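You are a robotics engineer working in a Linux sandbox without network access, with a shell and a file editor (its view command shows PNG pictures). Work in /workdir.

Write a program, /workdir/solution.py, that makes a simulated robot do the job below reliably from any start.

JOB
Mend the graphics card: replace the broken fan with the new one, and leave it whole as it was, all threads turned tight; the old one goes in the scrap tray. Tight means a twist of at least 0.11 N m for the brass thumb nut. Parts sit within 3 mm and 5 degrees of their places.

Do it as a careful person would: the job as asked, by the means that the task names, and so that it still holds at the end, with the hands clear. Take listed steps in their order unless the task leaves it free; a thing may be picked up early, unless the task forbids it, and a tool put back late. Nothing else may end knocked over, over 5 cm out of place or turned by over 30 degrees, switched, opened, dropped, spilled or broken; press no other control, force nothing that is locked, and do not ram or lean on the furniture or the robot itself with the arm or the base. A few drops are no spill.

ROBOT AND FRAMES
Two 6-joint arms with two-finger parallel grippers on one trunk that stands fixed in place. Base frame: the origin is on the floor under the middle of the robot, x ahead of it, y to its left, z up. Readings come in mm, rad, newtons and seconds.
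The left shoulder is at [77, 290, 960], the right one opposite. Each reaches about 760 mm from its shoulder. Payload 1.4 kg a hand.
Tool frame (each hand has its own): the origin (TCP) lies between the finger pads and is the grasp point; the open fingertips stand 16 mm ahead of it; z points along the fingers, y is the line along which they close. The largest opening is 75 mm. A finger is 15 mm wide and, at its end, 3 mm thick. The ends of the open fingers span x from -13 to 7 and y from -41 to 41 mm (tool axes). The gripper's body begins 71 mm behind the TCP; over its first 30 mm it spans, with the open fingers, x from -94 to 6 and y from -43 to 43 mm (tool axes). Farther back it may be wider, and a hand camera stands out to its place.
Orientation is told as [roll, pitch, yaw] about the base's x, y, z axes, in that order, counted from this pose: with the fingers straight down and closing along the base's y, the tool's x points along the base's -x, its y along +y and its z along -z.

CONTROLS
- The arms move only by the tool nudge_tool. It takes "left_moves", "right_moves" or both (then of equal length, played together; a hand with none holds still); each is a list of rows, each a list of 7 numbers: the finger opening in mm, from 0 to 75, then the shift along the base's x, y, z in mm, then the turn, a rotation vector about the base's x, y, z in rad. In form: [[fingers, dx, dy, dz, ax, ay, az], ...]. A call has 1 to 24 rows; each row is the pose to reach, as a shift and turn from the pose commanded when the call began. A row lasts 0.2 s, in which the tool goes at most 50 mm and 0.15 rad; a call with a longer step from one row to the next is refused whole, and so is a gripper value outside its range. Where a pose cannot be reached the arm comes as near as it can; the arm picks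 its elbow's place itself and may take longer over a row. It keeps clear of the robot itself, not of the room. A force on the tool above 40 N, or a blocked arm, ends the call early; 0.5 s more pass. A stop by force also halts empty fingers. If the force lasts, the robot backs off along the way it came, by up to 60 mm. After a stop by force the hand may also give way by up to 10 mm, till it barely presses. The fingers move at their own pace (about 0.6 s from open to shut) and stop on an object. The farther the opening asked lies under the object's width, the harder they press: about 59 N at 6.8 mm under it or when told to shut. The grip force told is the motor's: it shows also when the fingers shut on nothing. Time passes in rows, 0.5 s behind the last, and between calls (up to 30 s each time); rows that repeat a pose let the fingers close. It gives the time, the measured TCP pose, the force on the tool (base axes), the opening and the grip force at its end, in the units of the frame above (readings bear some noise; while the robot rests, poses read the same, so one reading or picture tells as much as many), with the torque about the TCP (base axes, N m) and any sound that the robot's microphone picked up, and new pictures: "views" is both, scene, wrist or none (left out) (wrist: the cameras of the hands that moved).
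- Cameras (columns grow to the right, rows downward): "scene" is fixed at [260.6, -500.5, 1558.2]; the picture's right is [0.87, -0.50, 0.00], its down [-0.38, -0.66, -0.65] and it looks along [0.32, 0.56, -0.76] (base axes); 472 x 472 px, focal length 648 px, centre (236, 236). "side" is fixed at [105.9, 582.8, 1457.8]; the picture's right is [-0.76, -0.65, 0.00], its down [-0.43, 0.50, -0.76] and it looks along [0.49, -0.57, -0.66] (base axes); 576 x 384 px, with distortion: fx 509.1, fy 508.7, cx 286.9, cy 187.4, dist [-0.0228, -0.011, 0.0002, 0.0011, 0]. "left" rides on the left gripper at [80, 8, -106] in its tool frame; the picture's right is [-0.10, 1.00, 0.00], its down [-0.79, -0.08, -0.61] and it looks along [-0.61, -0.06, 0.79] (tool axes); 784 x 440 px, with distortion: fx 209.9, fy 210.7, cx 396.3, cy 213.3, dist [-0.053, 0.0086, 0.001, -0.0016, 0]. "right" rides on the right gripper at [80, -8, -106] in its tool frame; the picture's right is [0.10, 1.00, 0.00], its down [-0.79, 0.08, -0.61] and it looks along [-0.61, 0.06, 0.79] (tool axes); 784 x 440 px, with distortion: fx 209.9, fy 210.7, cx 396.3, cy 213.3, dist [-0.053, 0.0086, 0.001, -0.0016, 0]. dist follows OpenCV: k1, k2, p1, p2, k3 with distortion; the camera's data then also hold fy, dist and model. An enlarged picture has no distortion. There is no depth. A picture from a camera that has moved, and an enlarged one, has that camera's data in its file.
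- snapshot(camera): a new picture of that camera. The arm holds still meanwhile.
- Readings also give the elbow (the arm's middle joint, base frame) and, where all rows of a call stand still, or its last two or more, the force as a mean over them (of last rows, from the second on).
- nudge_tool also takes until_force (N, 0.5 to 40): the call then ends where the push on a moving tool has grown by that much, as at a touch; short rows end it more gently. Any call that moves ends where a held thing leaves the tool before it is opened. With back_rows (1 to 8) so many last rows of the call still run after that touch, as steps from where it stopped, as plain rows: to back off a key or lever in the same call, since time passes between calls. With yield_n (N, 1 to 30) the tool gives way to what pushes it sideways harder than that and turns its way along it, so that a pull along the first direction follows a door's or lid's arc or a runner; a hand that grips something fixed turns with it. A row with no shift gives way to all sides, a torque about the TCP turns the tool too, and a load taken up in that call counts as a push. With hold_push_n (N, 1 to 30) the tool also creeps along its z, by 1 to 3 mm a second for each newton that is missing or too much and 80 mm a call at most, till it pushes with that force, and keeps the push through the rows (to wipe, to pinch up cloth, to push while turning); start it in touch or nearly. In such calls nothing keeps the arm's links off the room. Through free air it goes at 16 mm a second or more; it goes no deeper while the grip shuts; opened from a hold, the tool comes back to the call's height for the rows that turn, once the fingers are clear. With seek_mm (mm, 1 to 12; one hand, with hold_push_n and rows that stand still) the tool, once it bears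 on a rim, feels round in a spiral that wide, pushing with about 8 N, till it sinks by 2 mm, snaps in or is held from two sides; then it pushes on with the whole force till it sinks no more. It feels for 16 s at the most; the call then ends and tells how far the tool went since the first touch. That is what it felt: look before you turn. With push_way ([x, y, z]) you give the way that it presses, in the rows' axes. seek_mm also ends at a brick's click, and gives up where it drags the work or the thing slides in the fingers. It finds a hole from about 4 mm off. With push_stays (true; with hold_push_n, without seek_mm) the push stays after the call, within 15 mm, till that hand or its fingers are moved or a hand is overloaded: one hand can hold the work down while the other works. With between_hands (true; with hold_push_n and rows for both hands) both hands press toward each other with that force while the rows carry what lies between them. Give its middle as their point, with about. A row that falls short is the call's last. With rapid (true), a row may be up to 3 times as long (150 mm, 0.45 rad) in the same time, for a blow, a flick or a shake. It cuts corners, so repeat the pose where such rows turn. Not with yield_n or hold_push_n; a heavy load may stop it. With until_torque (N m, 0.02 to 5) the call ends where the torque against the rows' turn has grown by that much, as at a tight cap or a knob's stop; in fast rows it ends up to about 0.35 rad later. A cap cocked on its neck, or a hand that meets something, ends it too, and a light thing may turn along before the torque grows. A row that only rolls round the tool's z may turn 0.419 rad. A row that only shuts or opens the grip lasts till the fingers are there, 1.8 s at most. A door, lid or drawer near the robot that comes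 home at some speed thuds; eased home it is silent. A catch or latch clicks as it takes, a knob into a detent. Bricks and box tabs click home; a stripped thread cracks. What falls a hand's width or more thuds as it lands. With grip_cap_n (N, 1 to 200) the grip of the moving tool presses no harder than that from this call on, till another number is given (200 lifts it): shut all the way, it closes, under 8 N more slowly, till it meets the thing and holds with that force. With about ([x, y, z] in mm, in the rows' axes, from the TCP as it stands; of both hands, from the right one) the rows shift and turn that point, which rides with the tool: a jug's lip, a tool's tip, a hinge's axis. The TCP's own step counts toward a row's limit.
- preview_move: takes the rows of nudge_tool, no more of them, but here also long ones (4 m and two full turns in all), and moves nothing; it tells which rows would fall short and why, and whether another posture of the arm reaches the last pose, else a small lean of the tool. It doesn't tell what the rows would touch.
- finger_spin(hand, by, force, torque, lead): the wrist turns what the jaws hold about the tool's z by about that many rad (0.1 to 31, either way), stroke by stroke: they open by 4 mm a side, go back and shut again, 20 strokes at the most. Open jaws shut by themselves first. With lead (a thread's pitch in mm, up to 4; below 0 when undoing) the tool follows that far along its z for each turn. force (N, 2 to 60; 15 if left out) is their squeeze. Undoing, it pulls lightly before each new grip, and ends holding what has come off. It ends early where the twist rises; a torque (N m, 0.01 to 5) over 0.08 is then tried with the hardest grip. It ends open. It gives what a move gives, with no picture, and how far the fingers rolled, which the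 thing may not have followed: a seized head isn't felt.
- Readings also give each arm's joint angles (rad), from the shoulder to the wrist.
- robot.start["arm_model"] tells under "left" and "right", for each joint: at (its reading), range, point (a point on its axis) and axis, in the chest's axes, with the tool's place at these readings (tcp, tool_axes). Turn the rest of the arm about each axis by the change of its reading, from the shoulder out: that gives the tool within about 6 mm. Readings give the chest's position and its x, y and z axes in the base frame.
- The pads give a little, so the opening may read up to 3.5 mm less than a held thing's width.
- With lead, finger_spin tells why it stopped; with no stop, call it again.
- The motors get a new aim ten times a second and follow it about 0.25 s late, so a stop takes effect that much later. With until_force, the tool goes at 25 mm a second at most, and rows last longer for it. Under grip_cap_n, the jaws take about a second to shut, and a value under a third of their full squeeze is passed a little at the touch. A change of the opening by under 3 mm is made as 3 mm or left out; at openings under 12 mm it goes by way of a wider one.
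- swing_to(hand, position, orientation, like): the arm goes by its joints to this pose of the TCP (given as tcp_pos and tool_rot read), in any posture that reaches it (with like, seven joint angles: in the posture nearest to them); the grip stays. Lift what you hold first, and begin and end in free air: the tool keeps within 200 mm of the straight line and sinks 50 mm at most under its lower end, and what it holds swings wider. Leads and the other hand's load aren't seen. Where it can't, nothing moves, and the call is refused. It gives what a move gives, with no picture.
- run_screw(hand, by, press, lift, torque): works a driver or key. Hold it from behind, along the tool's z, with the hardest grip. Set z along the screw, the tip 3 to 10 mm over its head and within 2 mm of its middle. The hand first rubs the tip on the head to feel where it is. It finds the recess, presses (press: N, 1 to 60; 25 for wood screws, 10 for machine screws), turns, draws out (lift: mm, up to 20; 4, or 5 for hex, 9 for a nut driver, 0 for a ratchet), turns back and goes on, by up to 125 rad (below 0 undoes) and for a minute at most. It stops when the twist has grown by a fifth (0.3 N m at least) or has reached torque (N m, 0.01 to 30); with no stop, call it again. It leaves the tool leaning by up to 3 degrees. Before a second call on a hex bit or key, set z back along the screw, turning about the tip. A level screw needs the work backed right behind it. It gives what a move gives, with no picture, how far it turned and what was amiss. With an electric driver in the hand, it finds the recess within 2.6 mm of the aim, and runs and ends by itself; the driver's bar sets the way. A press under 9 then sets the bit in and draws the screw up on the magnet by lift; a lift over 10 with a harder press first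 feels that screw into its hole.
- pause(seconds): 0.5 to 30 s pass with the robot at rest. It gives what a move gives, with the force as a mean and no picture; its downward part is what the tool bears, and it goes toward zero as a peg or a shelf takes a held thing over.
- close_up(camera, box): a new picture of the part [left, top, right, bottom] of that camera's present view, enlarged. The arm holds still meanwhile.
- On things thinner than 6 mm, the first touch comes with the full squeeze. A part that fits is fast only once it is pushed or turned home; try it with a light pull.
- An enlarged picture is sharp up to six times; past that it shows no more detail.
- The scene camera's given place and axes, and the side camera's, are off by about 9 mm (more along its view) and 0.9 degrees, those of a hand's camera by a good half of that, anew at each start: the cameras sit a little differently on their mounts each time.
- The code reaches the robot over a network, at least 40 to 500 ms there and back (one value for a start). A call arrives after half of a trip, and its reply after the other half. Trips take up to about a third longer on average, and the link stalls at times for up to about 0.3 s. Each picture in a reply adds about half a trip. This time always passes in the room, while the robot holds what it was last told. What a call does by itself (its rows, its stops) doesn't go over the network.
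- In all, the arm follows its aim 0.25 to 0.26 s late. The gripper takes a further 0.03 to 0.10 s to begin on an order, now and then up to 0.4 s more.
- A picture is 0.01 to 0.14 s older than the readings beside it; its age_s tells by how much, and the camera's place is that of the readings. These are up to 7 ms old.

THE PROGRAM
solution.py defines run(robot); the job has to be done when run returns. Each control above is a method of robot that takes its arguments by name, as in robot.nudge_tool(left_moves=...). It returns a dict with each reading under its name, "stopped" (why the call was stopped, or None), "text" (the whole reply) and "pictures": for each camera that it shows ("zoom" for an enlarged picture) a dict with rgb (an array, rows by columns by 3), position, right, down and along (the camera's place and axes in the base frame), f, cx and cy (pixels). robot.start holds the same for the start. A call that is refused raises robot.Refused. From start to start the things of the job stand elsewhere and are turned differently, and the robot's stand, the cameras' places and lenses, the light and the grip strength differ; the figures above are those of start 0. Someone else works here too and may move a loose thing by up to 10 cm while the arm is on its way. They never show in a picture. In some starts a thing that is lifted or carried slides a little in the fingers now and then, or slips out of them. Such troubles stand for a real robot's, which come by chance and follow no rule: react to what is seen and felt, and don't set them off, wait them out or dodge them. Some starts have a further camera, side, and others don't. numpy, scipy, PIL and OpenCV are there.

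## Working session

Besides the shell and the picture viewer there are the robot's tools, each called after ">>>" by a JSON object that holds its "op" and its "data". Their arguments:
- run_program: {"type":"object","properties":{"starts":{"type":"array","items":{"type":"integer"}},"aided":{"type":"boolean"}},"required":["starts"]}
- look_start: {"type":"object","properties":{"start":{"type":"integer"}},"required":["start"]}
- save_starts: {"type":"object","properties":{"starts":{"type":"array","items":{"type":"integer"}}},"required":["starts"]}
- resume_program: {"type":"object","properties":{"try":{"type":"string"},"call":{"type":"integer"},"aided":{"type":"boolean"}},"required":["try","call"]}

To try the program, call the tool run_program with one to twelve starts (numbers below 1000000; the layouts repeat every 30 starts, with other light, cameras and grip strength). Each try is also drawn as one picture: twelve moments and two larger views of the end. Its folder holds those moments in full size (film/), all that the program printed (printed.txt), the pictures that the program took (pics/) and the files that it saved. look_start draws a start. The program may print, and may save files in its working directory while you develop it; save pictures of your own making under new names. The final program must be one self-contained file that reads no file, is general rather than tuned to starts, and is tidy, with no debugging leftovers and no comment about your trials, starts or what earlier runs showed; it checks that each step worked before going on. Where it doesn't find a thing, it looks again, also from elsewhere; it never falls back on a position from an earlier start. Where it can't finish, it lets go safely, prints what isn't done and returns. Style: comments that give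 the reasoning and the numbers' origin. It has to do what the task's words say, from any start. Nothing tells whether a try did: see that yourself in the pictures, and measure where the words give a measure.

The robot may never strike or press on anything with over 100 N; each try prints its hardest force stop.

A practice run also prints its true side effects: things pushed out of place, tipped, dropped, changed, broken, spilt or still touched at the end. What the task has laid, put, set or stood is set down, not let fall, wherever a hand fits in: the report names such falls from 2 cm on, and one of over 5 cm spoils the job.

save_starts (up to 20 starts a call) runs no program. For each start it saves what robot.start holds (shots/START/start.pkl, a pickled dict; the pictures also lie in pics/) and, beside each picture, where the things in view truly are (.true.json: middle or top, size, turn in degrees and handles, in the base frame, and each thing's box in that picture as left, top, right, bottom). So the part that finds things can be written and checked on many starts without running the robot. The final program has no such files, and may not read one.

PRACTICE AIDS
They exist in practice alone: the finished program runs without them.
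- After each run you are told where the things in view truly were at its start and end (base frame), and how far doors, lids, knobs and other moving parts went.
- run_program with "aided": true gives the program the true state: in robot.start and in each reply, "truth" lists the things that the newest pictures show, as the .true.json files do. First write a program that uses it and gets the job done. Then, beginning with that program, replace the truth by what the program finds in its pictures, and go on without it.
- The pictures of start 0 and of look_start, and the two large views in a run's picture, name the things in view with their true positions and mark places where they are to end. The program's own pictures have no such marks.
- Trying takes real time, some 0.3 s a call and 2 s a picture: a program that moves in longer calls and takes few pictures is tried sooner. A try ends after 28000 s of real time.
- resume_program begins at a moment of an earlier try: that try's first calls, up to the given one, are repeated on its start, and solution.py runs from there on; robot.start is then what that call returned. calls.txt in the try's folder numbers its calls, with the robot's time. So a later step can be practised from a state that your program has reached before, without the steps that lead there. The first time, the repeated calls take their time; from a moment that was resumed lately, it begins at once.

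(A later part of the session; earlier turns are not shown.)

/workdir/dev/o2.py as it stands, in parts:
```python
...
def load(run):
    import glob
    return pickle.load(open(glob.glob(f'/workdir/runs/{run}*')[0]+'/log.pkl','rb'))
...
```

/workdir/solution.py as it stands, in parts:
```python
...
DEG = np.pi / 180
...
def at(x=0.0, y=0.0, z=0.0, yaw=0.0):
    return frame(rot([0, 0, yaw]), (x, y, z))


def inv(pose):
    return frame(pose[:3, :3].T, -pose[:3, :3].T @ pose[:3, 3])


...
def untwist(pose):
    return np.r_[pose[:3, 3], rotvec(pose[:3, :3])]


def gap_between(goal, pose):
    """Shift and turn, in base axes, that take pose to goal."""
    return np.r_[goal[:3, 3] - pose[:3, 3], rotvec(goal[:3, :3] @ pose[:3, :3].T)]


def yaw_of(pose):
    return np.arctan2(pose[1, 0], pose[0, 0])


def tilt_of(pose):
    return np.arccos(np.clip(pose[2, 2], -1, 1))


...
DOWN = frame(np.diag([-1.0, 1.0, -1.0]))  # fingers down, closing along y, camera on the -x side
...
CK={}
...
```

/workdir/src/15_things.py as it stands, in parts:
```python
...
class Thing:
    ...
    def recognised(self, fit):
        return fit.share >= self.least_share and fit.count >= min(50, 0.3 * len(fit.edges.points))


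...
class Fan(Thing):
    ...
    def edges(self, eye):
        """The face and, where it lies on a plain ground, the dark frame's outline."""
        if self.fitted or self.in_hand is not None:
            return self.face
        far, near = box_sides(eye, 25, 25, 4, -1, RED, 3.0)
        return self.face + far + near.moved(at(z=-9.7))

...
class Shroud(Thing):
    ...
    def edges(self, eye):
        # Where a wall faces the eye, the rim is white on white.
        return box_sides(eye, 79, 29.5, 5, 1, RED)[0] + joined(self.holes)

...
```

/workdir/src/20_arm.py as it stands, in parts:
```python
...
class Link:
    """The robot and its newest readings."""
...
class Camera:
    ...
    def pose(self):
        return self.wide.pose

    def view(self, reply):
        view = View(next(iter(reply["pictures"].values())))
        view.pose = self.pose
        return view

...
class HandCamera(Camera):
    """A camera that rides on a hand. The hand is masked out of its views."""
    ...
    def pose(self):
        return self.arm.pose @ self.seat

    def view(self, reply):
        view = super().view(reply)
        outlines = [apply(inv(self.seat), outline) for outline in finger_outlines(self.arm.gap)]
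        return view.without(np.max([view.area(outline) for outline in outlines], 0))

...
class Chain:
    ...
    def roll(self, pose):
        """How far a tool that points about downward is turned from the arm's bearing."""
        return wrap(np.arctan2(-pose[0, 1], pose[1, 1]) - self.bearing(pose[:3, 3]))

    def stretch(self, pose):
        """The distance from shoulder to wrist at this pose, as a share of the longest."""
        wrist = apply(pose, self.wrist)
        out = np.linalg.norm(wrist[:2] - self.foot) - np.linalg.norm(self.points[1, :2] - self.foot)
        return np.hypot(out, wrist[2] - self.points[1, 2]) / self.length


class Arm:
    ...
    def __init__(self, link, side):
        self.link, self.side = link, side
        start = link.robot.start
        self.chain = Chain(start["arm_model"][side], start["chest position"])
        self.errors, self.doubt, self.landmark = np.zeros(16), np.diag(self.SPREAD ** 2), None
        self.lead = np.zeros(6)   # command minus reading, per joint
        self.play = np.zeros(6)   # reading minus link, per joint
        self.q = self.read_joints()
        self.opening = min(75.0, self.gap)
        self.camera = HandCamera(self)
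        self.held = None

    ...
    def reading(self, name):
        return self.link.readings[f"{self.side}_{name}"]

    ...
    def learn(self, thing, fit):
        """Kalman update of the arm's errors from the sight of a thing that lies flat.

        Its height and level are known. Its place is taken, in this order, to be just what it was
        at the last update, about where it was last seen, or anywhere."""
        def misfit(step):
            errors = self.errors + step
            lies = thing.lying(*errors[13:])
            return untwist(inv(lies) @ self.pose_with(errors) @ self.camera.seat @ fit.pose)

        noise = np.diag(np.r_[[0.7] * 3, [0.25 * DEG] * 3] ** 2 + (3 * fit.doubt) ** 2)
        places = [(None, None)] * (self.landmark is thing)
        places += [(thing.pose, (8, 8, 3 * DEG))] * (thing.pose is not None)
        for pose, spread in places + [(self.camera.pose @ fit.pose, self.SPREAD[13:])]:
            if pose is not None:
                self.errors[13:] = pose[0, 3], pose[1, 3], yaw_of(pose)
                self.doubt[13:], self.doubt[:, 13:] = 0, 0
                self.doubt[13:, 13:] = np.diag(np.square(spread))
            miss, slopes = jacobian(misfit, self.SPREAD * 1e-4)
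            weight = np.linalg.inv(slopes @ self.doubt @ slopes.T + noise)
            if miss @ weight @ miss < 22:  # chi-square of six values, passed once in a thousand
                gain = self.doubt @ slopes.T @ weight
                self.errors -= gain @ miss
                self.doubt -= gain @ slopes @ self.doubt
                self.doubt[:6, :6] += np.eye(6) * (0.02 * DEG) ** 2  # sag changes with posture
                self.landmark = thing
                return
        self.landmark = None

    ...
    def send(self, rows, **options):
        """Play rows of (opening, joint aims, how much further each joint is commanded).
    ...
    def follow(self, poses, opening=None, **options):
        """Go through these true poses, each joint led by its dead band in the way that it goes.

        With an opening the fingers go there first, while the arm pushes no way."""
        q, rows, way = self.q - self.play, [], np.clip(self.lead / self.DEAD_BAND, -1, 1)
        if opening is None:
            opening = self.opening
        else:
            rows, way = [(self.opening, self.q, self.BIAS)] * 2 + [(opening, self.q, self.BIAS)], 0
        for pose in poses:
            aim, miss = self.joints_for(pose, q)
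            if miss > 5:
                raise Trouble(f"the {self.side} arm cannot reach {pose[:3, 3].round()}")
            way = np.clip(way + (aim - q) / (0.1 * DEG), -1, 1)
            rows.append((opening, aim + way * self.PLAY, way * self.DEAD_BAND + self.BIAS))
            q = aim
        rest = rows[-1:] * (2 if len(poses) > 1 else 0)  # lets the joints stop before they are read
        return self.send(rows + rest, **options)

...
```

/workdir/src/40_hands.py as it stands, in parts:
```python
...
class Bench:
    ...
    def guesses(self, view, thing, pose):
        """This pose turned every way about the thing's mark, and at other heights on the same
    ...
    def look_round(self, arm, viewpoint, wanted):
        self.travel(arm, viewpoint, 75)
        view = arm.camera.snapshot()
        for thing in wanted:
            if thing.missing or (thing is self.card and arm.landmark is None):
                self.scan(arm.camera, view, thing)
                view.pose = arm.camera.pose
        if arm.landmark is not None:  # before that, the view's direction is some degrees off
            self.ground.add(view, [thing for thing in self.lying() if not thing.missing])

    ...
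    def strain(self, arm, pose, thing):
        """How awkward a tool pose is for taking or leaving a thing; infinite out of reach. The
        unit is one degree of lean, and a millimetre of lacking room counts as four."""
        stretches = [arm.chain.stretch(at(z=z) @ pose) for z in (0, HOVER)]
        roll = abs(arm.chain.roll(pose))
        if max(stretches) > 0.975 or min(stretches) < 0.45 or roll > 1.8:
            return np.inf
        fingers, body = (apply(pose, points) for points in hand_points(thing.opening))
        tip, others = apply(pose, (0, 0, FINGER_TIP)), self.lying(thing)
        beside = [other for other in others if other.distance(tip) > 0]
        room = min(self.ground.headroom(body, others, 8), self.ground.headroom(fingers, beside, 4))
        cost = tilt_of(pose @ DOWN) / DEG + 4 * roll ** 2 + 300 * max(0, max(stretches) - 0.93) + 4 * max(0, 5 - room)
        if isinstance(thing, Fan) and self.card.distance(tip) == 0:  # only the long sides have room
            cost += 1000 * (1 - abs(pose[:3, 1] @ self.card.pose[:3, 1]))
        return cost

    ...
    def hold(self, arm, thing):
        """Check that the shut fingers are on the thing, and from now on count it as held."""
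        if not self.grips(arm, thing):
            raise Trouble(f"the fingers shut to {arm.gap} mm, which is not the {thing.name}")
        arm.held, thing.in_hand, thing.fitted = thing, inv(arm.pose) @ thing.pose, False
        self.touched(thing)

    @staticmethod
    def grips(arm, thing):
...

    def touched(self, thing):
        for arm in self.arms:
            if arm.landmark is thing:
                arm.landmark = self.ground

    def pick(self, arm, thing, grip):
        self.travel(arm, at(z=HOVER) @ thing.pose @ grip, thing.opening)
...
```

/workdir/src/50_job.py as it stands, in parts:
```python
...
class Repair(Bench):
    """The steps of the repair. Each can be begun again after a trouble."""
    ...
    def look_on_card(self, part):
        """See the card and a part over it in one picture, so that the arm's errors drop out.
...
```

```bash
cd /workdir && df -h . | tail -1 && du -sh runs && python3 - <<'E'
s=open('src/40_hands.py').read()
s=s.replace('''        self.touched(thing)

''','''
''').replace('''    def touched(self, thing):
        for arm in self.arms:
            if arm.landmark is thing:
                arm.landmark = self.ground

''','')
s=s.replace("thing is self.card and arm.landmark is None","thing is self.card and not arm.taught").replace("if arm.landmark is not None:  # before","if arm.taught:  # before")
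s=s.replace('''        roll = abs(arm.chain.roll(pose))
        if max(stretches) > 0.975 or min(stretches) < 0.45 or roll > 1.8:''','''        roll, lean = abs(arm.chain.roll(pose)), tilt_of(pose @ DOWN)
        if max(stretches) > 0.975 or min(stretches) < 0.45 or roll + 0.6 * lean > 1.8:''')
s=s.replace("cost = tilt_of(pose @ DOWN) / DEG +","cost = lean / DEG +")
open('src/40_hands.py','w').write(s)
s=open('src/20_arm.py').read()
s=s.replace('''        self.errors, self.doubt, self.landmark = np.zeros(16), np.diag(self.SPREAD ** 2), None
''','''        self.errors, self.doubt = np.zeros(16), np.diag(self.SPREAD ** 2)
        self.landmark, self.taught = None, False
''').replace("                self.landmark = thing\n","                self.landmark, self.taught = thing, True\n")
s=s.replace('''self.q, self.BIAS)], 0
''','''self.q, self.BIAS)], 0
        if opening == 0:
            self.landmark = None  # shut fingers move things
''')
open('src/20_arm.py','w').write(s)
E
cat > dev/hooks.py <<'E'

# ---- development hooks
import pickle, time, zlib, base64, io, traceback
LOG=[]; TRUTH={}; CK={}; BASE=[0]; VERB=1
np.set_printoptions(suppress=True,linewidth=200,precision=2)
def show(six): return (np.array(six)*[1,1,1,57.3,57.3,57.3]).round(1)
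def now(): return LOG and next((l[2]['time_s'] for l in LOG[::-1] if 'time_s' in l[2]),0)
def P(*a): print(f'[{BASE[0]+len(LOG)} {now()}]',*a,file=TRACE,flush=True)
TRACE=open('trace.txt','w')
_call=Link.call
def _logged(self,name,**kw):
    t0=time.time(); o=_call(self,name,**kw); kw['real']=(t0,time.time())
    slim=dict(o); slim['pictures']={n:{k:v for k,v in p.items() if k!='rgb'} for n,p in (o.get('pictures') or {}).items()}
    LOG.append((name,kw,slim))
    for t in o.get('truth') or []:
        if 'centre' in t: TRUTH.setdefault(t['name'],{})[BASE[0]+len(LOG)]=TRUTH.get(t['name'],{}).get(BASE[0]+len(LOG),[])+[t]
    ex=[l for l in o['text'].split('\n') if name!='close_up' and name!='snapshot' and not l.startswith(('left_','right_','chest','time'))]
    if o.get('stopped') or ex: P('   reply',o.get('stopped'),ex)
    return o
Link.call=_logged
def truth(thing):
    n={'card':'fan shroud' if JOB[0].card.shroud.fitted else 'graphics card','shroud':'fan shroud'}.get(thing.name,'brass thumb nut' if isinstance(thing,Nut) else thing.name)
    d=TRUTH.get(n); 
    if not d: return ''
    k=max(d); return f'truth@{k} '+' '.join(str([*[int(x) for x in t['centre']],int(t['yaw']),t['tilt']]) for t in d[k])
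def pshow(p): return np.r_[p[:3,3],yaw_of(p)/DEG,tilt_of(p)/DEG].round(1)
_view=HandCamera.view
def _view2(self,reply):
    v=_view(self,reply); LOG[-1][1].update(pose=v.pose,X=self.seat,gap=self.arm.gap,tool=self.arm.pose,fits=[]); v.log=LOG[-1][1]; return v
HandCamera.view=_view2
_search=search
def search(view,model,guesses,spread,span,step,keep=3):
    t=time.time(); f=_search(view,model,guesses,spread,span,step,keep); th=model.__self__
    ok=th.recognised(f); mid=guesses[len(guesses)//2] if len(guesses)>5 else guesses[0]
    P(f'     fit {th.name[-12:]} span {span} n {f.count}/{f.shown.sum()} {f.share:.2f}','' if ok else 'FAIL',show(untwist(inv(mid)@f.pose)),f'{time.time()-t:.1f}s')
    if hasattr(view,'log'): view.log['fits'].append(dict(name=th.name,pose=f.pose,guess=mid,edges=f.edges.points,agreed=f.agreed,shown=f.shown,ok=ok,fitted=[p.fitted for p in JOB[0].card.parts]))
    return f
def wrap_(cls,name,before=None,after=None):
    f=getattr(cls,name)
    def g(self,*a,**k):
        if before: before(self,*a,**k)
        r=f(self,*a,**k)
        if after: after(self,r,*a,**k)
        return r
    setattr(cls,name,g)
def state(a): return f"F {a.reading('contact_force')} T {a.reading('wrist_torque')} gap {a.gap} lead {np.degrees(a.lead).round(1)}"
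wrap_(HandCamera,'calibrate',after=lambda s,r:P('  hand-eye',s.name,r,show(untwist(inv(s.seat_as_told)@s.seat))))
wrap_(Bench,'scan',after=lambda s,r,c,v,t:P('  scan',c.name,t.name,r,pshow(t.pose) if r else '',truth(t)))
wrap_(Bench,'note',after=lambda s,r,a,t,f:P('   saw',t.name,pshow(t.pose),'learnt' if a.landmark is t else '',truth(t)))
wrap_(Bench,'pick',before=lambda s,a,t,g:P('  pick',a.side,t.name,'lean',round(tilt_of(g@DOWN)/DEG),'roll',round(a.chain.roll(t.pose@g),2),'stretch',round(a.chain.stretch(t.pose@g),3),'strain',round(s.strain(a,t.pose@g,t))),after=lambda s,r,a,t,g:P('  picked',pshow(a.pose@t.in_hand),state(a)))
wrap_(Bench,'set_down',before=lambda s,a,g:P('  set_down',a.side,a.held.name,pshow(g)))
wrap_(Bench,'let_go',before=lambda s,a:P('  let_go',pshow(a.pose@a.held.in_hand),state(a)))
wrap_(Bench,'travel',after=lambda s,r,a,g,o=None:P('   travelled',a.side,g[:3,3].round(),'miss',show(gap_between(g,a.pose))))
wrap_(Arm,'settle',after=lambda s,r,g,sl,p=(0,0,0),**k:P('   settle',r,show(gap_between(g@at(*p),s.pose@at(*p)))))
wrap_(Repair,'measure_rise',after=lambda s,r,n:P('   rise',round(n.rise,2),'card',pshow(s.card.pose),truth(n)))
wrap_(Repair,'turn_nut',after=lambda s,r,*a,**k:P('   turned',r,a[1:],'roll',round(s.left.chain.roll(s.left.pose),2),state(s.left)))
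wrap_(Repair,'look_on_card',after=lambda s,r,p:P('   on card',p.name[-12:],show(untwist(inv(s.card.pose@p.seat)@r)),truth(p)))
JOB=[None]
class _P(pickle.Pickler):
    def persistent_id(self,o):
        if isinstance(o,type) and globals().get(o.__name__) is o: return ('class',o.__name__)
        if o is JOB[0].left.link.robot: return ('robot',0)
        if isinstance(o,np.ndarray) and o.shape[:2] in((440,784),(443,784),(472,472),(384,576)): return ('none',0)
def checkpoint(name):
    b=io.BytesIO(); _P(b).dump(JOB[0]); CK[BASE[0]+len(LOG)]=(name,zlib.compress(b.getvalue())); P('CHECKPOINT',name)
def restore(text,robot):
    class U(pickle.Unpickler):
        def persistent_load(self,p): return {'class':lambda:globals()[p[1]],'robot':lambda:robot,'none':lambda:None}[p[0]]()
    return U(io.BytesIO(zlib.decompress(base64.b64decode(text)))).load()
def save(): pickle.dump(LOG,open('log.pkl','wb')); pickle.dump(CK,open('ck.pkl','wb'))
_attempt=Repair.attempt; SKIP=[None]; STOP=[None]; _print=print
class Enough(BaseException): pass
def _attempt2(self,name,step):
    if SKIP[0] and SKIP[0]!=name: return True
    SKIP[0]=None; checkpoint(name)
    if STOP[0] and STOP[0] in name: raise Enough()
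    def traced():
        try: step()
        except Trouble as w: P('TROUBLE',w); raise
    return _attempt(self,name,traced)
Repair.attempt=_attempt2
_init=Repair.__init__; RESUME=[None]
def _init2(self,robot):
    if RESUME[0]:
        BASE[0],SKIP[0],text=RESUME[0]; self.__dict__.update(restore(text,robot).__dict__); self.left.link.readings=robot.start if 'left_tcp_pos' in robot.start else self.left.link.readings
    else: _init(self,robot)
    JOB[0]=self
Repair.__init__=_init2
_run=run
def run(robot):
    t=time.time()
    try: _run(robot)
    except Enough: pass
    except Exception: traceback.print_exc(file=TRACE); print(traceback.format_exc()[-900:])
    finally: save(); print('calls',len(LOG),'sim',now(),'real',round(time.time()-t))
E
cat > b.sh <<'E'
#!/bin/bash
# b.sh [dev file] [run folder prefix, call]  : development build
cd /workdir; cat src/*.py dev/hooks.py > solution.py
[ -n "$1" ] && [ "$1" != - ] && cat dev/$1.py >> solution.py
if [ -n "$2" ]; then python3 - "$2" "$3" >> solution.py <<'P'
import pickle,sys,glob,base64
ck=pickle.load(open(glob.glob(f'/workdir/runs/{sys.argv[1]}*')[0]+'/ck.pkl','rb')); n=int(sys.argv[2]); name,b=ck[n]
print(f'RESUME[0]=({n},{name!r},{base64.b64encode(b)!r})')
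P
fi
python3 -c "import ast;ast.parse(open('solution.py').read())"; wc solution.py
E
cat > dev/t1.py <<'E'
def _tighten(self,nut):
    arm=self.left; P('  tighten',state(arm)); y0=yaw_of(self.card.pose)
    for k in range(8):
        try: self.look_on_card(nut)
        except Trouble as w: P(w)
        P('   card turned',round((yaw_of(self.card.pose)-y0)/DEG,2),'q7',round(arm.q[5]/DEG,2),state(arm))
        if abs(yaw_of(self.card.pose)-y0)>6*DEG: break
        arm.send([(0,arm.q,arm.lead+np.array([0,0,0,0,0,-1.0*DEG]))]*3)
Repair.tighten=_tighten
E
echo "STOP[0]='take off'" > dev/t0.py; ./b.sh t0
```

```text
/dev/vda        252G  2.6G   79G   4% /
767M	runs
 1669  9921 81316 solution.py
```

```bash
cd /workdir && wc src/*.py && python3 -m pyflakes solution.py 2>&1 | head
```

```text
   86   279  2179 src/00_geom.py
  235  1707 12044 src/10_vision.py
  220  1385  9520 src/15_things.py
  327  1841 15476 src/20_arm.py
   87   611  4882 src/30_table.py
  337  2255 18142 src/40_hands.py
  281  1476 13049 src/50_job.py
 1573  9554 75292 total
python3.13: No module named pyflakes
```

>>> {"op": "run_program", "data": {"starts": [14,10,9,35], "aided": true}}

```text
start 14: the program ran to its end; ended at 39 s after 25 calls; force stops 0; side effects: none; picture: runs/016_start14/film.png
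truly, at the start (base frame, mm): graphics card middle [384.0, 259.0, 760.0], turned -75.0 degrees; blue fan middle [381.0, 278.0, 764.0], turned -75.0 degrees; new fan middle [506.0, 125.0, 745.0], turned 113.0 degrees; fan shroud middle [389.0, 251.0, 763.0], turned -75.0 degrees; brass thumb nut middle [371.0, 316.0, 780.0], turned -75.0 degrees; brass thumb nut middle [406.0, 187.0, 780.0], turned -75.0 degrees; broken fan middle [396.0, 224.0, 764.0], turned -75.0 degrees; scrap tray top [375.0, -44.0, 744.0], turned 5.0 degrees; scrap tray middle [375.0, -44.0, 753.0], turned 5.0 degrees
truly, at the end (base frame, mm): graphics card middle [384.0, 259.0, 760.0], turned -75.0 degrees; blue fan middle [381.0, 278.0, 764.0], turned -75.0 degrees; new fan middle [506.0, 125.0, 745.0], turned 113.0 degrees; fan shroud middle [389.0, 251.0, 763.0], turned -75.0 degrees; brass thumb nut middle [371.0, 316.0, 780.0], turned -75.0 degrees; brass thumb nut middle [406.0, 187.0, 780.0], turned -75.0 degrees; broken fan middle [396.0, 224.0, 764.0], turned -75.0 degrees; scrap tray top [375.0, -44.0, 744.0], turned 5.0 degrees; scrap tray middle [375.0, -44.0, 753.0], turned 5.0 degrees; leaflet middle [781.0, 115.0, 873.0], turned -83.0 degrees
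calls 25 sim 39.4 real 46

start 10: the program ran to its end; ended at 80 s after 49 calls; force stops 0; side effects: none; picture: runs/016_start10/film.png
truly, at the start (base frame, mm): graphics card middle [544.0, 103.0, 760.0], turned -67.0 degrees; blue fan middle [539.0, 122.0, 764.0], turned -67.0 degrees; new fan middle [365.0, -101.0, 745.0], turned 7.0 degrees; fan shroud middle [550.0, 96.0, 763.0], turned -67.0 degrees; brass thumb nut middle [523.0, 157.0, 780.0], turned -67.0 degrees; brass thumb nut middle [577.0, 34.0, 780.0], turned -67.0 degrees; broken fan middle [561.0, 70.0, 764.0], turned -67.0 degrees; scrap tray top [570.0, -150.0, 744.0], turned -90.0 degrees; scrap tray middle [570.0, -150.0, 753.0], turned -90.0 degrees
truly, at the end (base frame, mm): graphics card middle [427.0, 165.0, 760.0], turned -86.0 degrees; blue fan middle [429.0, 185.0, 764.0], turned -86.0 degrees; new fan middle [365.0, -101.0, 745.0], turned 7.0 degrees; fan shroud middle [431.0, 157.0, 763.0], turned -86.0 degrees; brass thumb nut middle [426.0, 224.0, 780.0], turned -86.0 degrees; brass thumb nut middle [436.0, 90.0, 780.0], turned -86.0 degrees; broken fan middle [434.0, 129.0, 764.0], turned -85.0 degrees; scrap tray top [570.0, -150.0, 744.0], turned -90.0 degrees; scrap tray middle [570.0, -150.0, 753.0], turned -90.0 degrees; leaflet middle [791.0, 205.0, 873.0], turned -87.0 degrees
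calls 49 sim 79.4 real 98

start 9: the program ran to its end; ended at 86 s after 48 calls; force stops 0; side effects: none; picture: runs/016_start9/film.png
truly, at the start (base frame, mm): graphics card middle [461.0, 43.0, 760.0], turned -105.0 degrees; blue fan middle [469.0, 61.0, 764.0], turned -105.0 degrees; new fan middle [300.0, 151.0, 745.0], turned -157.0 degrees; fan shroud middle [462.0, 34.0, 763.0], turned -105.0 degrees; brass thumb nut middle [480.0, 98.0, 780.0], turned -105.0 degrees; brass thumb nut middle [444.0, -31.0, 780.0], turned -105.0 degrees; broken fan middle [455.0, 7.0, 764.0], turned -105.0 degrees; scrap tray top [651.0, -56.0, 744.0], turned -45.0 degrees; leaflet middle [600.0, 364.0, 873.0], turned -38.0 degrees; scrap tray middle [651.0, -56.0, 753.0], turned -45.0 degrees
truly, at the end (base frame, mm): graphics card middle [392.0, 78.0, 760.0], turned -106.0 degrees; blue fan middle [400.0, 95.0, 764.0], turned -106.0 degrees; new fan middle [300.0, 151.0, 745.0], turned -157.0 degrees; fan shroud middle [392.0, 68.0, 763.0], turned -106.0 degrees; brass thumb nut middle [411.0, 133.0, 780.0], turned -106.0 degrees; brass thumb nut middle [374.0, 4.0, 780.0], turned -106.0 degrees; broken fan middle [385.0, 41.0, 764.0], turned -106.0 degrees; scrap tray top [651.0, -56.0, 744.0], turned -45.0 degrees; scrap tray middle [651.0, -56.0, 753.0], turned -45.0 degrees; leaflet middle [600.0, 364.0, 873.0], turned -38.0 degrees
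calls 48 sim 85.4 real 101

start 35: the program ran to its end; ended at 81 s after 43 calls; force stops 0; side effects: none; picture: runs/016_start35/film.png
truly, at the start (base frame, mm): graphics card middle [555.0, 151.0, 760.0], turned -131.0 degrees; blue fan middle [570.0, 163.0, 764.0], turned -131.0 degrees; new fan middle [525.0, -223.0, 745.0], turned 167.0 degrees; fan shroud middle [552.0, 142.0, 763.0], turned -131.0 degrees; brass thumb nut middle [595.0, 193.0, 780.0], turned -131.0 degrees; brass thumb nut middle [508.0, 91.0, 780.0], turned -131.0 degrees; broken fan middle [534.0, 121.0, 764.0], turned -131.0 degrees; scrap tray top [670.0, -150.0, 744.0], turned -90.0 degrees
truly, at the end (base frame, mm): graphics card middle [455.0, 349.0, 760.0], turned -86.0 degrees; blue fan middle [457.0, 368.0, 764.0], turned -86.0 degrees; new fan middle [525.0, -223.0, 745.0], turned 167.0 degrees; fan shroud middle [458.0, 341.0, 763.0], turned -86.0 degrees; brass thumb nut middle [454.0, 407.0, 780.0], turned -86.0 degrees; brass thumb nut middle [462.0, 274.0, 780.0], turned -86.0 degrees; broken fan middle [460.0, 313.0, 764.0], turned -86.0 degrees; scrap tray top [670.0, -150.0, 744.0], turned -90.0 degrees; leaflet middle [851.0, 301.0, 873.0], turned -75.0 degrees
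calls 43 sim 80.8 real 98
```

```bash
cd /workdir && wc -l src/*.py dev/*.py && cat b.sh && cat src/00_geom.py src/10_vision.py
```

```text
    86 src/00_geom.py
   235 src/10_vision.py
   220 src/15_things.py
   327 src/20_arm.py
    87 src/30_table.py
   337 src/40_hands.py
   281 src/50_job.py
    81 dev/arm.py
    51 dev/base.py
    15 dev/e1.py
    19 dev/e2.py
    14 dev/e3.py
    18 dev/e4.py
    42 dev/e5.py
    17 dev/e6.py
    26 dev/e7.py
    48 dev/e8.py
    11 dev/e9.py
    13 dev/g1.py
    37 dev/g2.py
    31 dev/g3.py
     7 dev/g4.py
    12 dev/g5.py
     7 dev/h1.py
     8 dev/h2.py
    11 dev/h3.py
     5 dev/h4.py
    12 dev/h5.py
    17 dev/h6.py
    17 dev/h7.py
    11 dev/h8.py
    12 dev/h9.py
    95 dev/hooks.py
    40 dev/kin.py
    69 dev/o2.py
    21 dev/off.py
    13 dev/reach.py
     1 dev/t0.py
     9 dev/t1.py
    17 dev/tmp_skills.py
   135 dev/vis.py
  2515 total
#!/bin/bash
# b.sh [dev file] [run folder prefix, call]  : development build
cd /workdir; cat src/*.py dev/hooks.py > solution.py
[ -n "$1" ] && [ "$1" != - ] && cat dev/$1.py >> solution.py
if [ -n "$2" ]; then python3 - "$2" "$3" >> solution.py <<'P'
import pickle,sys,glob,base64
ck=pickle.load(open(glob.glob(f'/workdir/runs/{sys.argv[1]}*')[0]+'/ck.pkl','rb')); n=int(sys.argv[2]); name,b=ck[n]
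print(f'RESUME[0]=({n},{name!r},{base64.b64encode(b)!r})')
P
fi
python3 -c "import ast;ast.parse(open('solution.py').read())"; wc solution.py
import copy
import functools
import itertools

import cv2
import numpy as np

DEG = np.pi / 180


# ---------------------------------------------------------------- geometry
# Poses are 4 x 4 matrices, lengths are in mm and angles in rad.

def rot(vector):
    return cv2.Rodrigues(np.asarray(vector, float))[0]


def rotvec(matrix):
    spin = np.array([matrix[2, 1] - matrix[1, 2], matrix[0, 2] - matrix[2, 0],
                     matrix[1, 0] - matrix[0, 1]]) / 2
    sine, cosine = np.linalg.norm(spin), (np.trace(matrix) - 1) / 2
    if sine < 1e-6:
        return spin if cosine > 0 else cv2.Rodrigues(np.ascontiguousarray(matrix))[0].ravel()
    return spin / sine * np.arctan2(sine, cosine)


def frame(matrix=None, place=(0, 0, 0)):
    pose = np.eye(4)
    pose[:3, 3] = place
    if matrix is not None:
        pose[:3, :3] = matrix
    return pose


def at(x=0.0, y=0.0, z=0.0, yaw=0.0):
    return frame(rot([0, 0, yaw]), (x, y, z))


def inv(pose):
    return frame(pose[:3, :3].T, -pose[:3, :3].T @ pose[:3, 3])


def apply(pose, points):
    return np.asarray(points, float) @ pose[:3, :3].T + pose[:3, 3]


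def twist(six):
    return frame(rot(six[3:]), six[:3])


def untwist(pose):
    return np.r_[pose[:3, 3], rotvec(pose[:3, :3])]


def gap_between(goal, pose):
    """Shift and turn, in base axes, that take pose to goal."""
    return np.r_[goal[:3, 3] - pose[:3, 3], rotvec(goal[:3, :3] @ pose[:3, :3].T)]


def yaw_of(pose):
    return np.arctan2(pose[1, 0], pose[0, 0])


def tilt_of(pose):
    return np.arccos(np.clip(pose[2, 2], -1, 1))


def wrap(angle, period=2 * np.pi):
    return (angle + period / 2) % period - period / 2


def level(pose, z=None):
    """The same place and heading, lying flat."""
    return at(pose[0, 3], pose[1, 3], pose[2, 3] if z is None else z, yaw_of(pose))


def corners(low, high):
    return np.array(list(itertools.product(*zip(low, high))), float)


def jacobian(function, steps):
    value = function(np.zeros(len(steps)))
    return value, np.stack([(function(d) - value) / d.sum() for d in np.diag(steps)], 1)


DOWN = frame(np.diag([-1.0, 1.0, -1.0]))  # fingers down, closing along y, camera on the -x side


# ---------------------------------------------------------------- fitting outlines to pictures

class View:
    """A picture with its camera, and a mask of what is known to be hidden in it."""

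    def __init__(self, picture):
        self.rgb = picture["rgb"]
        self.image = cv2.GaussianBlur(self.rgb.astype(np.float32), (0, 0), 0.7)
        self.height, self.width = self.rgb.shape[:2]
        self.focal = np.array([picture["f"], picture.get("fy", picture["f"])])
        self.centre = np.array([picture["cx"], picture["cy"]]) - 0.5  # counted from pixel middles
        self.distortion = picture.get("dist")
        u, _, v = np.linalg.svd(np.c_[picture["right"], picture["down"], picture["along"]])
        self.pose = frame(u @ v, picture["position"])
        self.hidden = np.zeros((self.height, self.width), np.float32)

    def project(self, points):
        """Pixels of points given in the camera's frame."""
        flat = points[..., :2] / np.maximum(points[..., 2:], 1e-3)
        if self.distortion is not None:
            k1, k2, p1, p2, k3 = self.distortion
            x, y = flat[..., 0], flat[..., 1]
            r = np.minimum(x * x + y * y, 6)  # the lens model holds only about as far as the picture
            gain = 1 + r * (k1 + r * (k2 + r * k3))
            flat = np.stack([x * gain + 2 * p1 * x * y + p2 * (r + 2 * x * x),
                             y * gain + p1 * (r + 2 * y * y) + 2 * p2 * x * y], -1)
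        return flat * self.focal + self.centre

    def sample(self, spots, image):
        grid = spots.reshape(len(spots), -1, 2).astype(np.float32)
        values = cv2.remap(image, grid, None, cv2.INTER_LINEAR, borderMode=cv2.BORDER_REPLICATE)
        return values.reshape(spots.shape[:-1] + image.shape[2:])

    def shows(self, points):
        """Which points (camera frame) lie in the picture and are not hidden."""
        spots = self.project(points)
        inside = (spots > 3).all(-1) & (spots < [self.width - 4, self.height - 4]).all(-1)
        return inside & (points[..., 2] > 20) & (self.sample(spots[..., None, :], self.hidden)[..., 0] < 0.5)

    def area(self, outline, convex=False):
        """The pixels inside an outline (camera frame), or inside the hull of these points."""
        spots = np.clip(self.project(outline), -2e4, 2e4).round().astype(np.int32)
        return cv2.fillPoly(np.zeros_like(self.hidden), [cv2.convexHull(spots) if convex else spots], 1.0)

    def without(self, area):
        """This view with an area hidden, and the 3 pixels round it that its blur reaches."""
        view = copy.copy(self)
        view.hidden = np.maximum(self.hidden, cv2.dilate(area, np.ones((7, 7))))
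        return view


class Edges:
    """Points on a thing's edges: each with its tangent, the way from the edge's bright side to
    its dark side, and the mix of colour channels in which that is so."""

    def __init__(self, points, tangents, darker, colour):
        self.points = np.array(points, float)
        self.tangents, self.darker, self.colour = (
            np.broadcast_to(np.array(a, float), self.points.shape) for a in (tangents, darker, colour))

    def parts(self):
        return self.points, self.tangents, self.darker, self.colour

    def __add__(self, other):
        return Edges(*(np.r_[a, b] for a, b in zip(self.parts(), other.parts())))

    def __getitem__(self, which):
        return Edges(*(a[which] for a in self.parts()))

    def moved(self, pose):
        turn = pose[:3, :3].T
        return Edges(apply(pose, self.points), self.tangents @ turn, self.darker @ turn, self.colour)

    def in_picture(self, view):
        """Pixels of these edges (camera frame) and their normals, bright to dark."""
        spots = view.project(self.points)
        along = view.project(self.points + 0.1 * self.tangents) - spots
        normals = np.c_[-along[:, 1], along[:, 0]] / (np.linalg.norm(along, axis=1)[:, None] + 1e-12)
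        side = np.sum(normals * (view.project(self.points + 0.1 * self.darker) - spots), 1)
        return spots, normals * np.where(side < 0, -1, 1)[:, None]


def joined(edges):
    edges = list(edges)
    return sum(edges[1:], edges[0])


def segment(a, b, darker, colour, spacing=2.0):
    a, b = np.array(a, float), np.array(b, float)
    length = np.linalg.norm(b - a)
    count = max(1, round(length / spacing))
    return Edges(a + np.outer((np.arange(count) + 0.5) / count, b - a), (b - a) / length, darker, colour)


def ring(centre, radius, outward, colour, count, towards=0.0, half=np.pi):
    """A level circle, or the arc round one heading; outward is 1 where its outside is the
    darker side, else -1."""
    angles = towards + half * ((2 * np.arange(count) + 1) / count - 1)
    radial = np.c_[np.cos(angles), np.sin(angles), 0 * angles]
    return Edges(centre + radius * radial, np.cross([0, 0, 1], radial), outward * radial, colour)


def box_sides(eye, a, b, corner, outward, colour, spacing=2.0):
    """The straight parts of a box's top rim (half sides a and b): those whose wall is turned
    away from the eye, and those whose wall faces it."""
    rim = joined(segment([corner - a, s * b, 0], [a - corner, s * b, 0], [0, s, 0], colour, spacing)
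                 + segment([s * a, corner - b, 0], [s * a, b - corner, 0], [s, 0, 0], colour, spacing)
                 for s in (1, -1))
    facing = np.sum((eye - rim.points) * rim.darker, 1) > 0
    rim.darker = outward * rim.darker
    return rim[~facing], rim[facing]


def blocked(eye, points, low, high):
    """Which points a box hides from the eye."""
    way = np.where(abs(eye - points) < 1e-9, 1e-9, eye - points)
    a, b = (low - points) / way, (high - points) / way
    return np.maximum(np.minimum(a, b).max(1), 0) < np.minimum(np.maximum(a, b).min(1), 1)


def match_edges(view, edges, reach):
    """Search reach pixels to both sides of each edge point (camera frame) for a step of the
    right sense. Gives the normals, the places found, and which were found and are in view."""
    spots, normals = edges.in_picture(view)
    offsets = np.arange(-reach - 1, reach + 1.01, 0.5)
    probes = spots[:, None] + offsets[:, None] * normals[:, None]
    along = normals[:, None, ::-1] * [1, -1]
    profile = sum(view.sample(probes + k * along, view.image) for k in (-1.5, 0, 1.5)) / 3
    profile = np.einsum("nsc,nc->ns", profile, edges.colour)
    drop, offsets = profile[:, :-2] - profile[:, 2:], offsets[1:-1]
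    middle = drop[:, 1:-1]
    score = np.sqrt(np.maximum(middle, 0)) * np.exp(-0.5 * (offsets[1:-1] / reach) ** 2)
    score *= (middle >= drop[:, :-2]) & (middle > drop[:, 2:])
    peak = score.argmax(1) + 1
    a, b, c = (drop[np.arange(len(peak)), peak + k] for k in (-1, 0, 1))
    offset = offsets[peak] + 0.5 * np.clip(0.5 * (a - c) / np.minimum(a - 2 * b + c, -1e-6), -1, 1)
    found = spots + offset[:, None] * normals
    shown = view.shows(edges.points)
    # Under 3 grey levels a pixel, a step is not told from the cameras' grain.
    good = shown & (score.max(1) > 0) & (b > 3) & (view.sample(found[:, None], view.hidden)[:, 0] < 0.5)
    return normals, found, good, shown


class Fit:
    """A thing's pose in the camera's frame, refined on the edges that model(eye) gives for an
    eye at that place in the thing's frame. spread is how far the prior may be off."""

    def __init__(self, view, model, pose, spread, reaches, prior=None):
        prior = pose if prior is None else prior
        belief = np.diag(1 / np.array(spread, float) ** 2)
        for reach in reaches:
            edges = model(inv(pose)[:3, 3])
            normals, found, good, shown = match_edges(view, edges.moved(pose), reach)

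            def misses(step):
                return np.sum((view.project(apply(pose @ twist(step), edges.points)) - found) * normals, 1)

            for share in (1.0, 0.7, 0.5, 0.4):  # Tukey weights, ever narrower
                miss, slopes = jacobian(misses, [0.01] * 3 + [1e-4] * 3)
                width = max(1.0, reach * share)
                weights = good * np.maximum(0, 1 - (miss / width) ** 2) ** 2 / (0.5 * width) ** 2
                sureness = slopes.T @ (slopes * weights[:, None]) + belief
                pull = slopes.T @ (weights * miss) + belief @ untwist(inv(prior) @ pose)
                pose = pose @ twist(-np.linalg.solve(sureness, pull))
        self.pose, self.edges, self.shown = pose, edges, shown
        self.agreed = good & (abs(misses(np.zeros(6))) < 1.0)
        self.count = self.agreed.sum()
        self.share = self.count / max(1, shown.sum())
        self.doubt = np.sqrt(np.diag(np.linalg.inv(sureness)))


def search(view, model, guesses, spread, span, step, keep=3):
    """The best fit within span of any of these poses (camera frame).

    Each guess is slid over a grid in its own plane; the few places where the blurred picture's
    gradients suit its edges best are then refined."""
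    pixels = step * view.focal[0] / np.linalg.norm(guesses[0][:3, 3])
    blur = max(1.0, 0.6 * pixels)
    soft = cv2.GaussianBlur(view.image, (0, 0), blur)
    usable = np.pad(1 - view.hidden[1:-1, 1:-1], 1)[..., None] * np.float32(blur / 8)
    slopes = [cv2.Sobel(soft, -1, 1 - k, k) * usable for k in (0, 1)]
    ticks = np.arange(-span, span + 0.01, step)
    shifts = np.array([[x, y, 0] for x in ticks for y in ticks])
    peaks = []
    for guess in guesses:
        edges = model(inv(guess)[:3, 3])
        edges = edges[::max(1, len(edges.points) // 100)].moved(guess)
        normals = edges.in_picture(view)[1]
        spots = view.project(edges.points + (shifts @ guess[:3, :3].T)[:, None])
        drop = -sum(np.einsum("snc,nc->sn", view.sample(spots, slopes[k]), normals[:, k, None] * edges.colour)
                    for k in (0, 1))
        scores = np.tanh(drop / 8).mean(1).reshape(len(ticks), -1).astype(np.float32)
        for k in np.flatnonzero(scores >= cv2.dilate(scores, np.ones((5, 5)))):
            peaks.append((scores.flat[k], guess @ at(*shifts[k])))
    peaks.sort(key=lambda peak: -peak[0])
    reaches = [max(2, k * pixels) for k in (2.0, 1.3, 0.8, 0.4, 0, 0)]
    return max((Fit(view, model, pose, spread, reaches) for _, pose in peaks[:keep]), key=lambda fit: fit.count)


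RED, BLUE, GREY = (1, 0, 0), (0, 0, 1), (1 / 3, 1 / 3, 1 / 3)

# A finger's outline as its camera sees it, in the tool's frame with y counted from the pad:
# down the outer edge, over the tip and back up the pad's far edge. Triangulated from pictures at
# several openings; the tip is 11 mm wide and 16 mm ahead of the TCP.
FINGER_TIP = 16
FINGER = np.array([[5.6, 19.4, -39.6], [5.5, 7.64, -11.3], [5.33, 3.08, 15.0], [5.8, 1.9, 15.68],
                   [5.2, 0, 16], [-5.47, 0, 16], [-18.14, 0, 2.2], [-34.33, 1.1, -15.6]])


def finger_outlines(gap):
    whole = np.r_[[[6, 38, -105], [6, 38, -70], [6, 26, -50]], FINGER, [[-90, 2, -71], [-90, 0, -110]]]
    body = np.array([[-90, -90, -71], [-90, 90, -71], [6, 90, -71], [6, 90, -110], [6, -90, -110], [6, -90, -71]])
    return [whole * [1, s, 1] + [0, s * gap / 2, 0] for s in (1, -1)] + [body]


def finger_edges(gap):
    edges = []
    for s in (1, -1):
        points = FINGER * [1, s, 1] + [0, s * gap / 2, 0]
        for i, darker in ((0, -s), (1, -s), (4, s), (5, s), (6, s)):
            edges.append(segment(points[i], points[i + 1], [0, darker, 0], GREY, 1.7)[1:-1])
        edges.append(Edges([points[3]] * 4, [0, 1, 0], [0, 0, -1], GREY))
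    return joined(edges)


def hand_points(gap):
    """Points on the hand's underside, in the tool's frame: the fingers, and the body with the
    camera. The body's size is as told; the camera's housing ends at x = 97 and z = -93."""
    outline = np.r_[FINGER, [[-62, 5, -43], [-10, 10, -16]]]
    fingers = np.concatenate([outline * [1, s, 1] + [0, s * gap / 2, 0] for s in (1, -1)])
    body = [[x, y, -71] for x in (-94, -44, 6) for y in (-60, -30, 0, 30, 60)]
    camera = [[x, y, z] for x, z in ((35, -90), (65, -90), (97, -93), (105, -125)) for y in (-32, 0, 32)]
    return fingers, np.array(body + camera, float)
```

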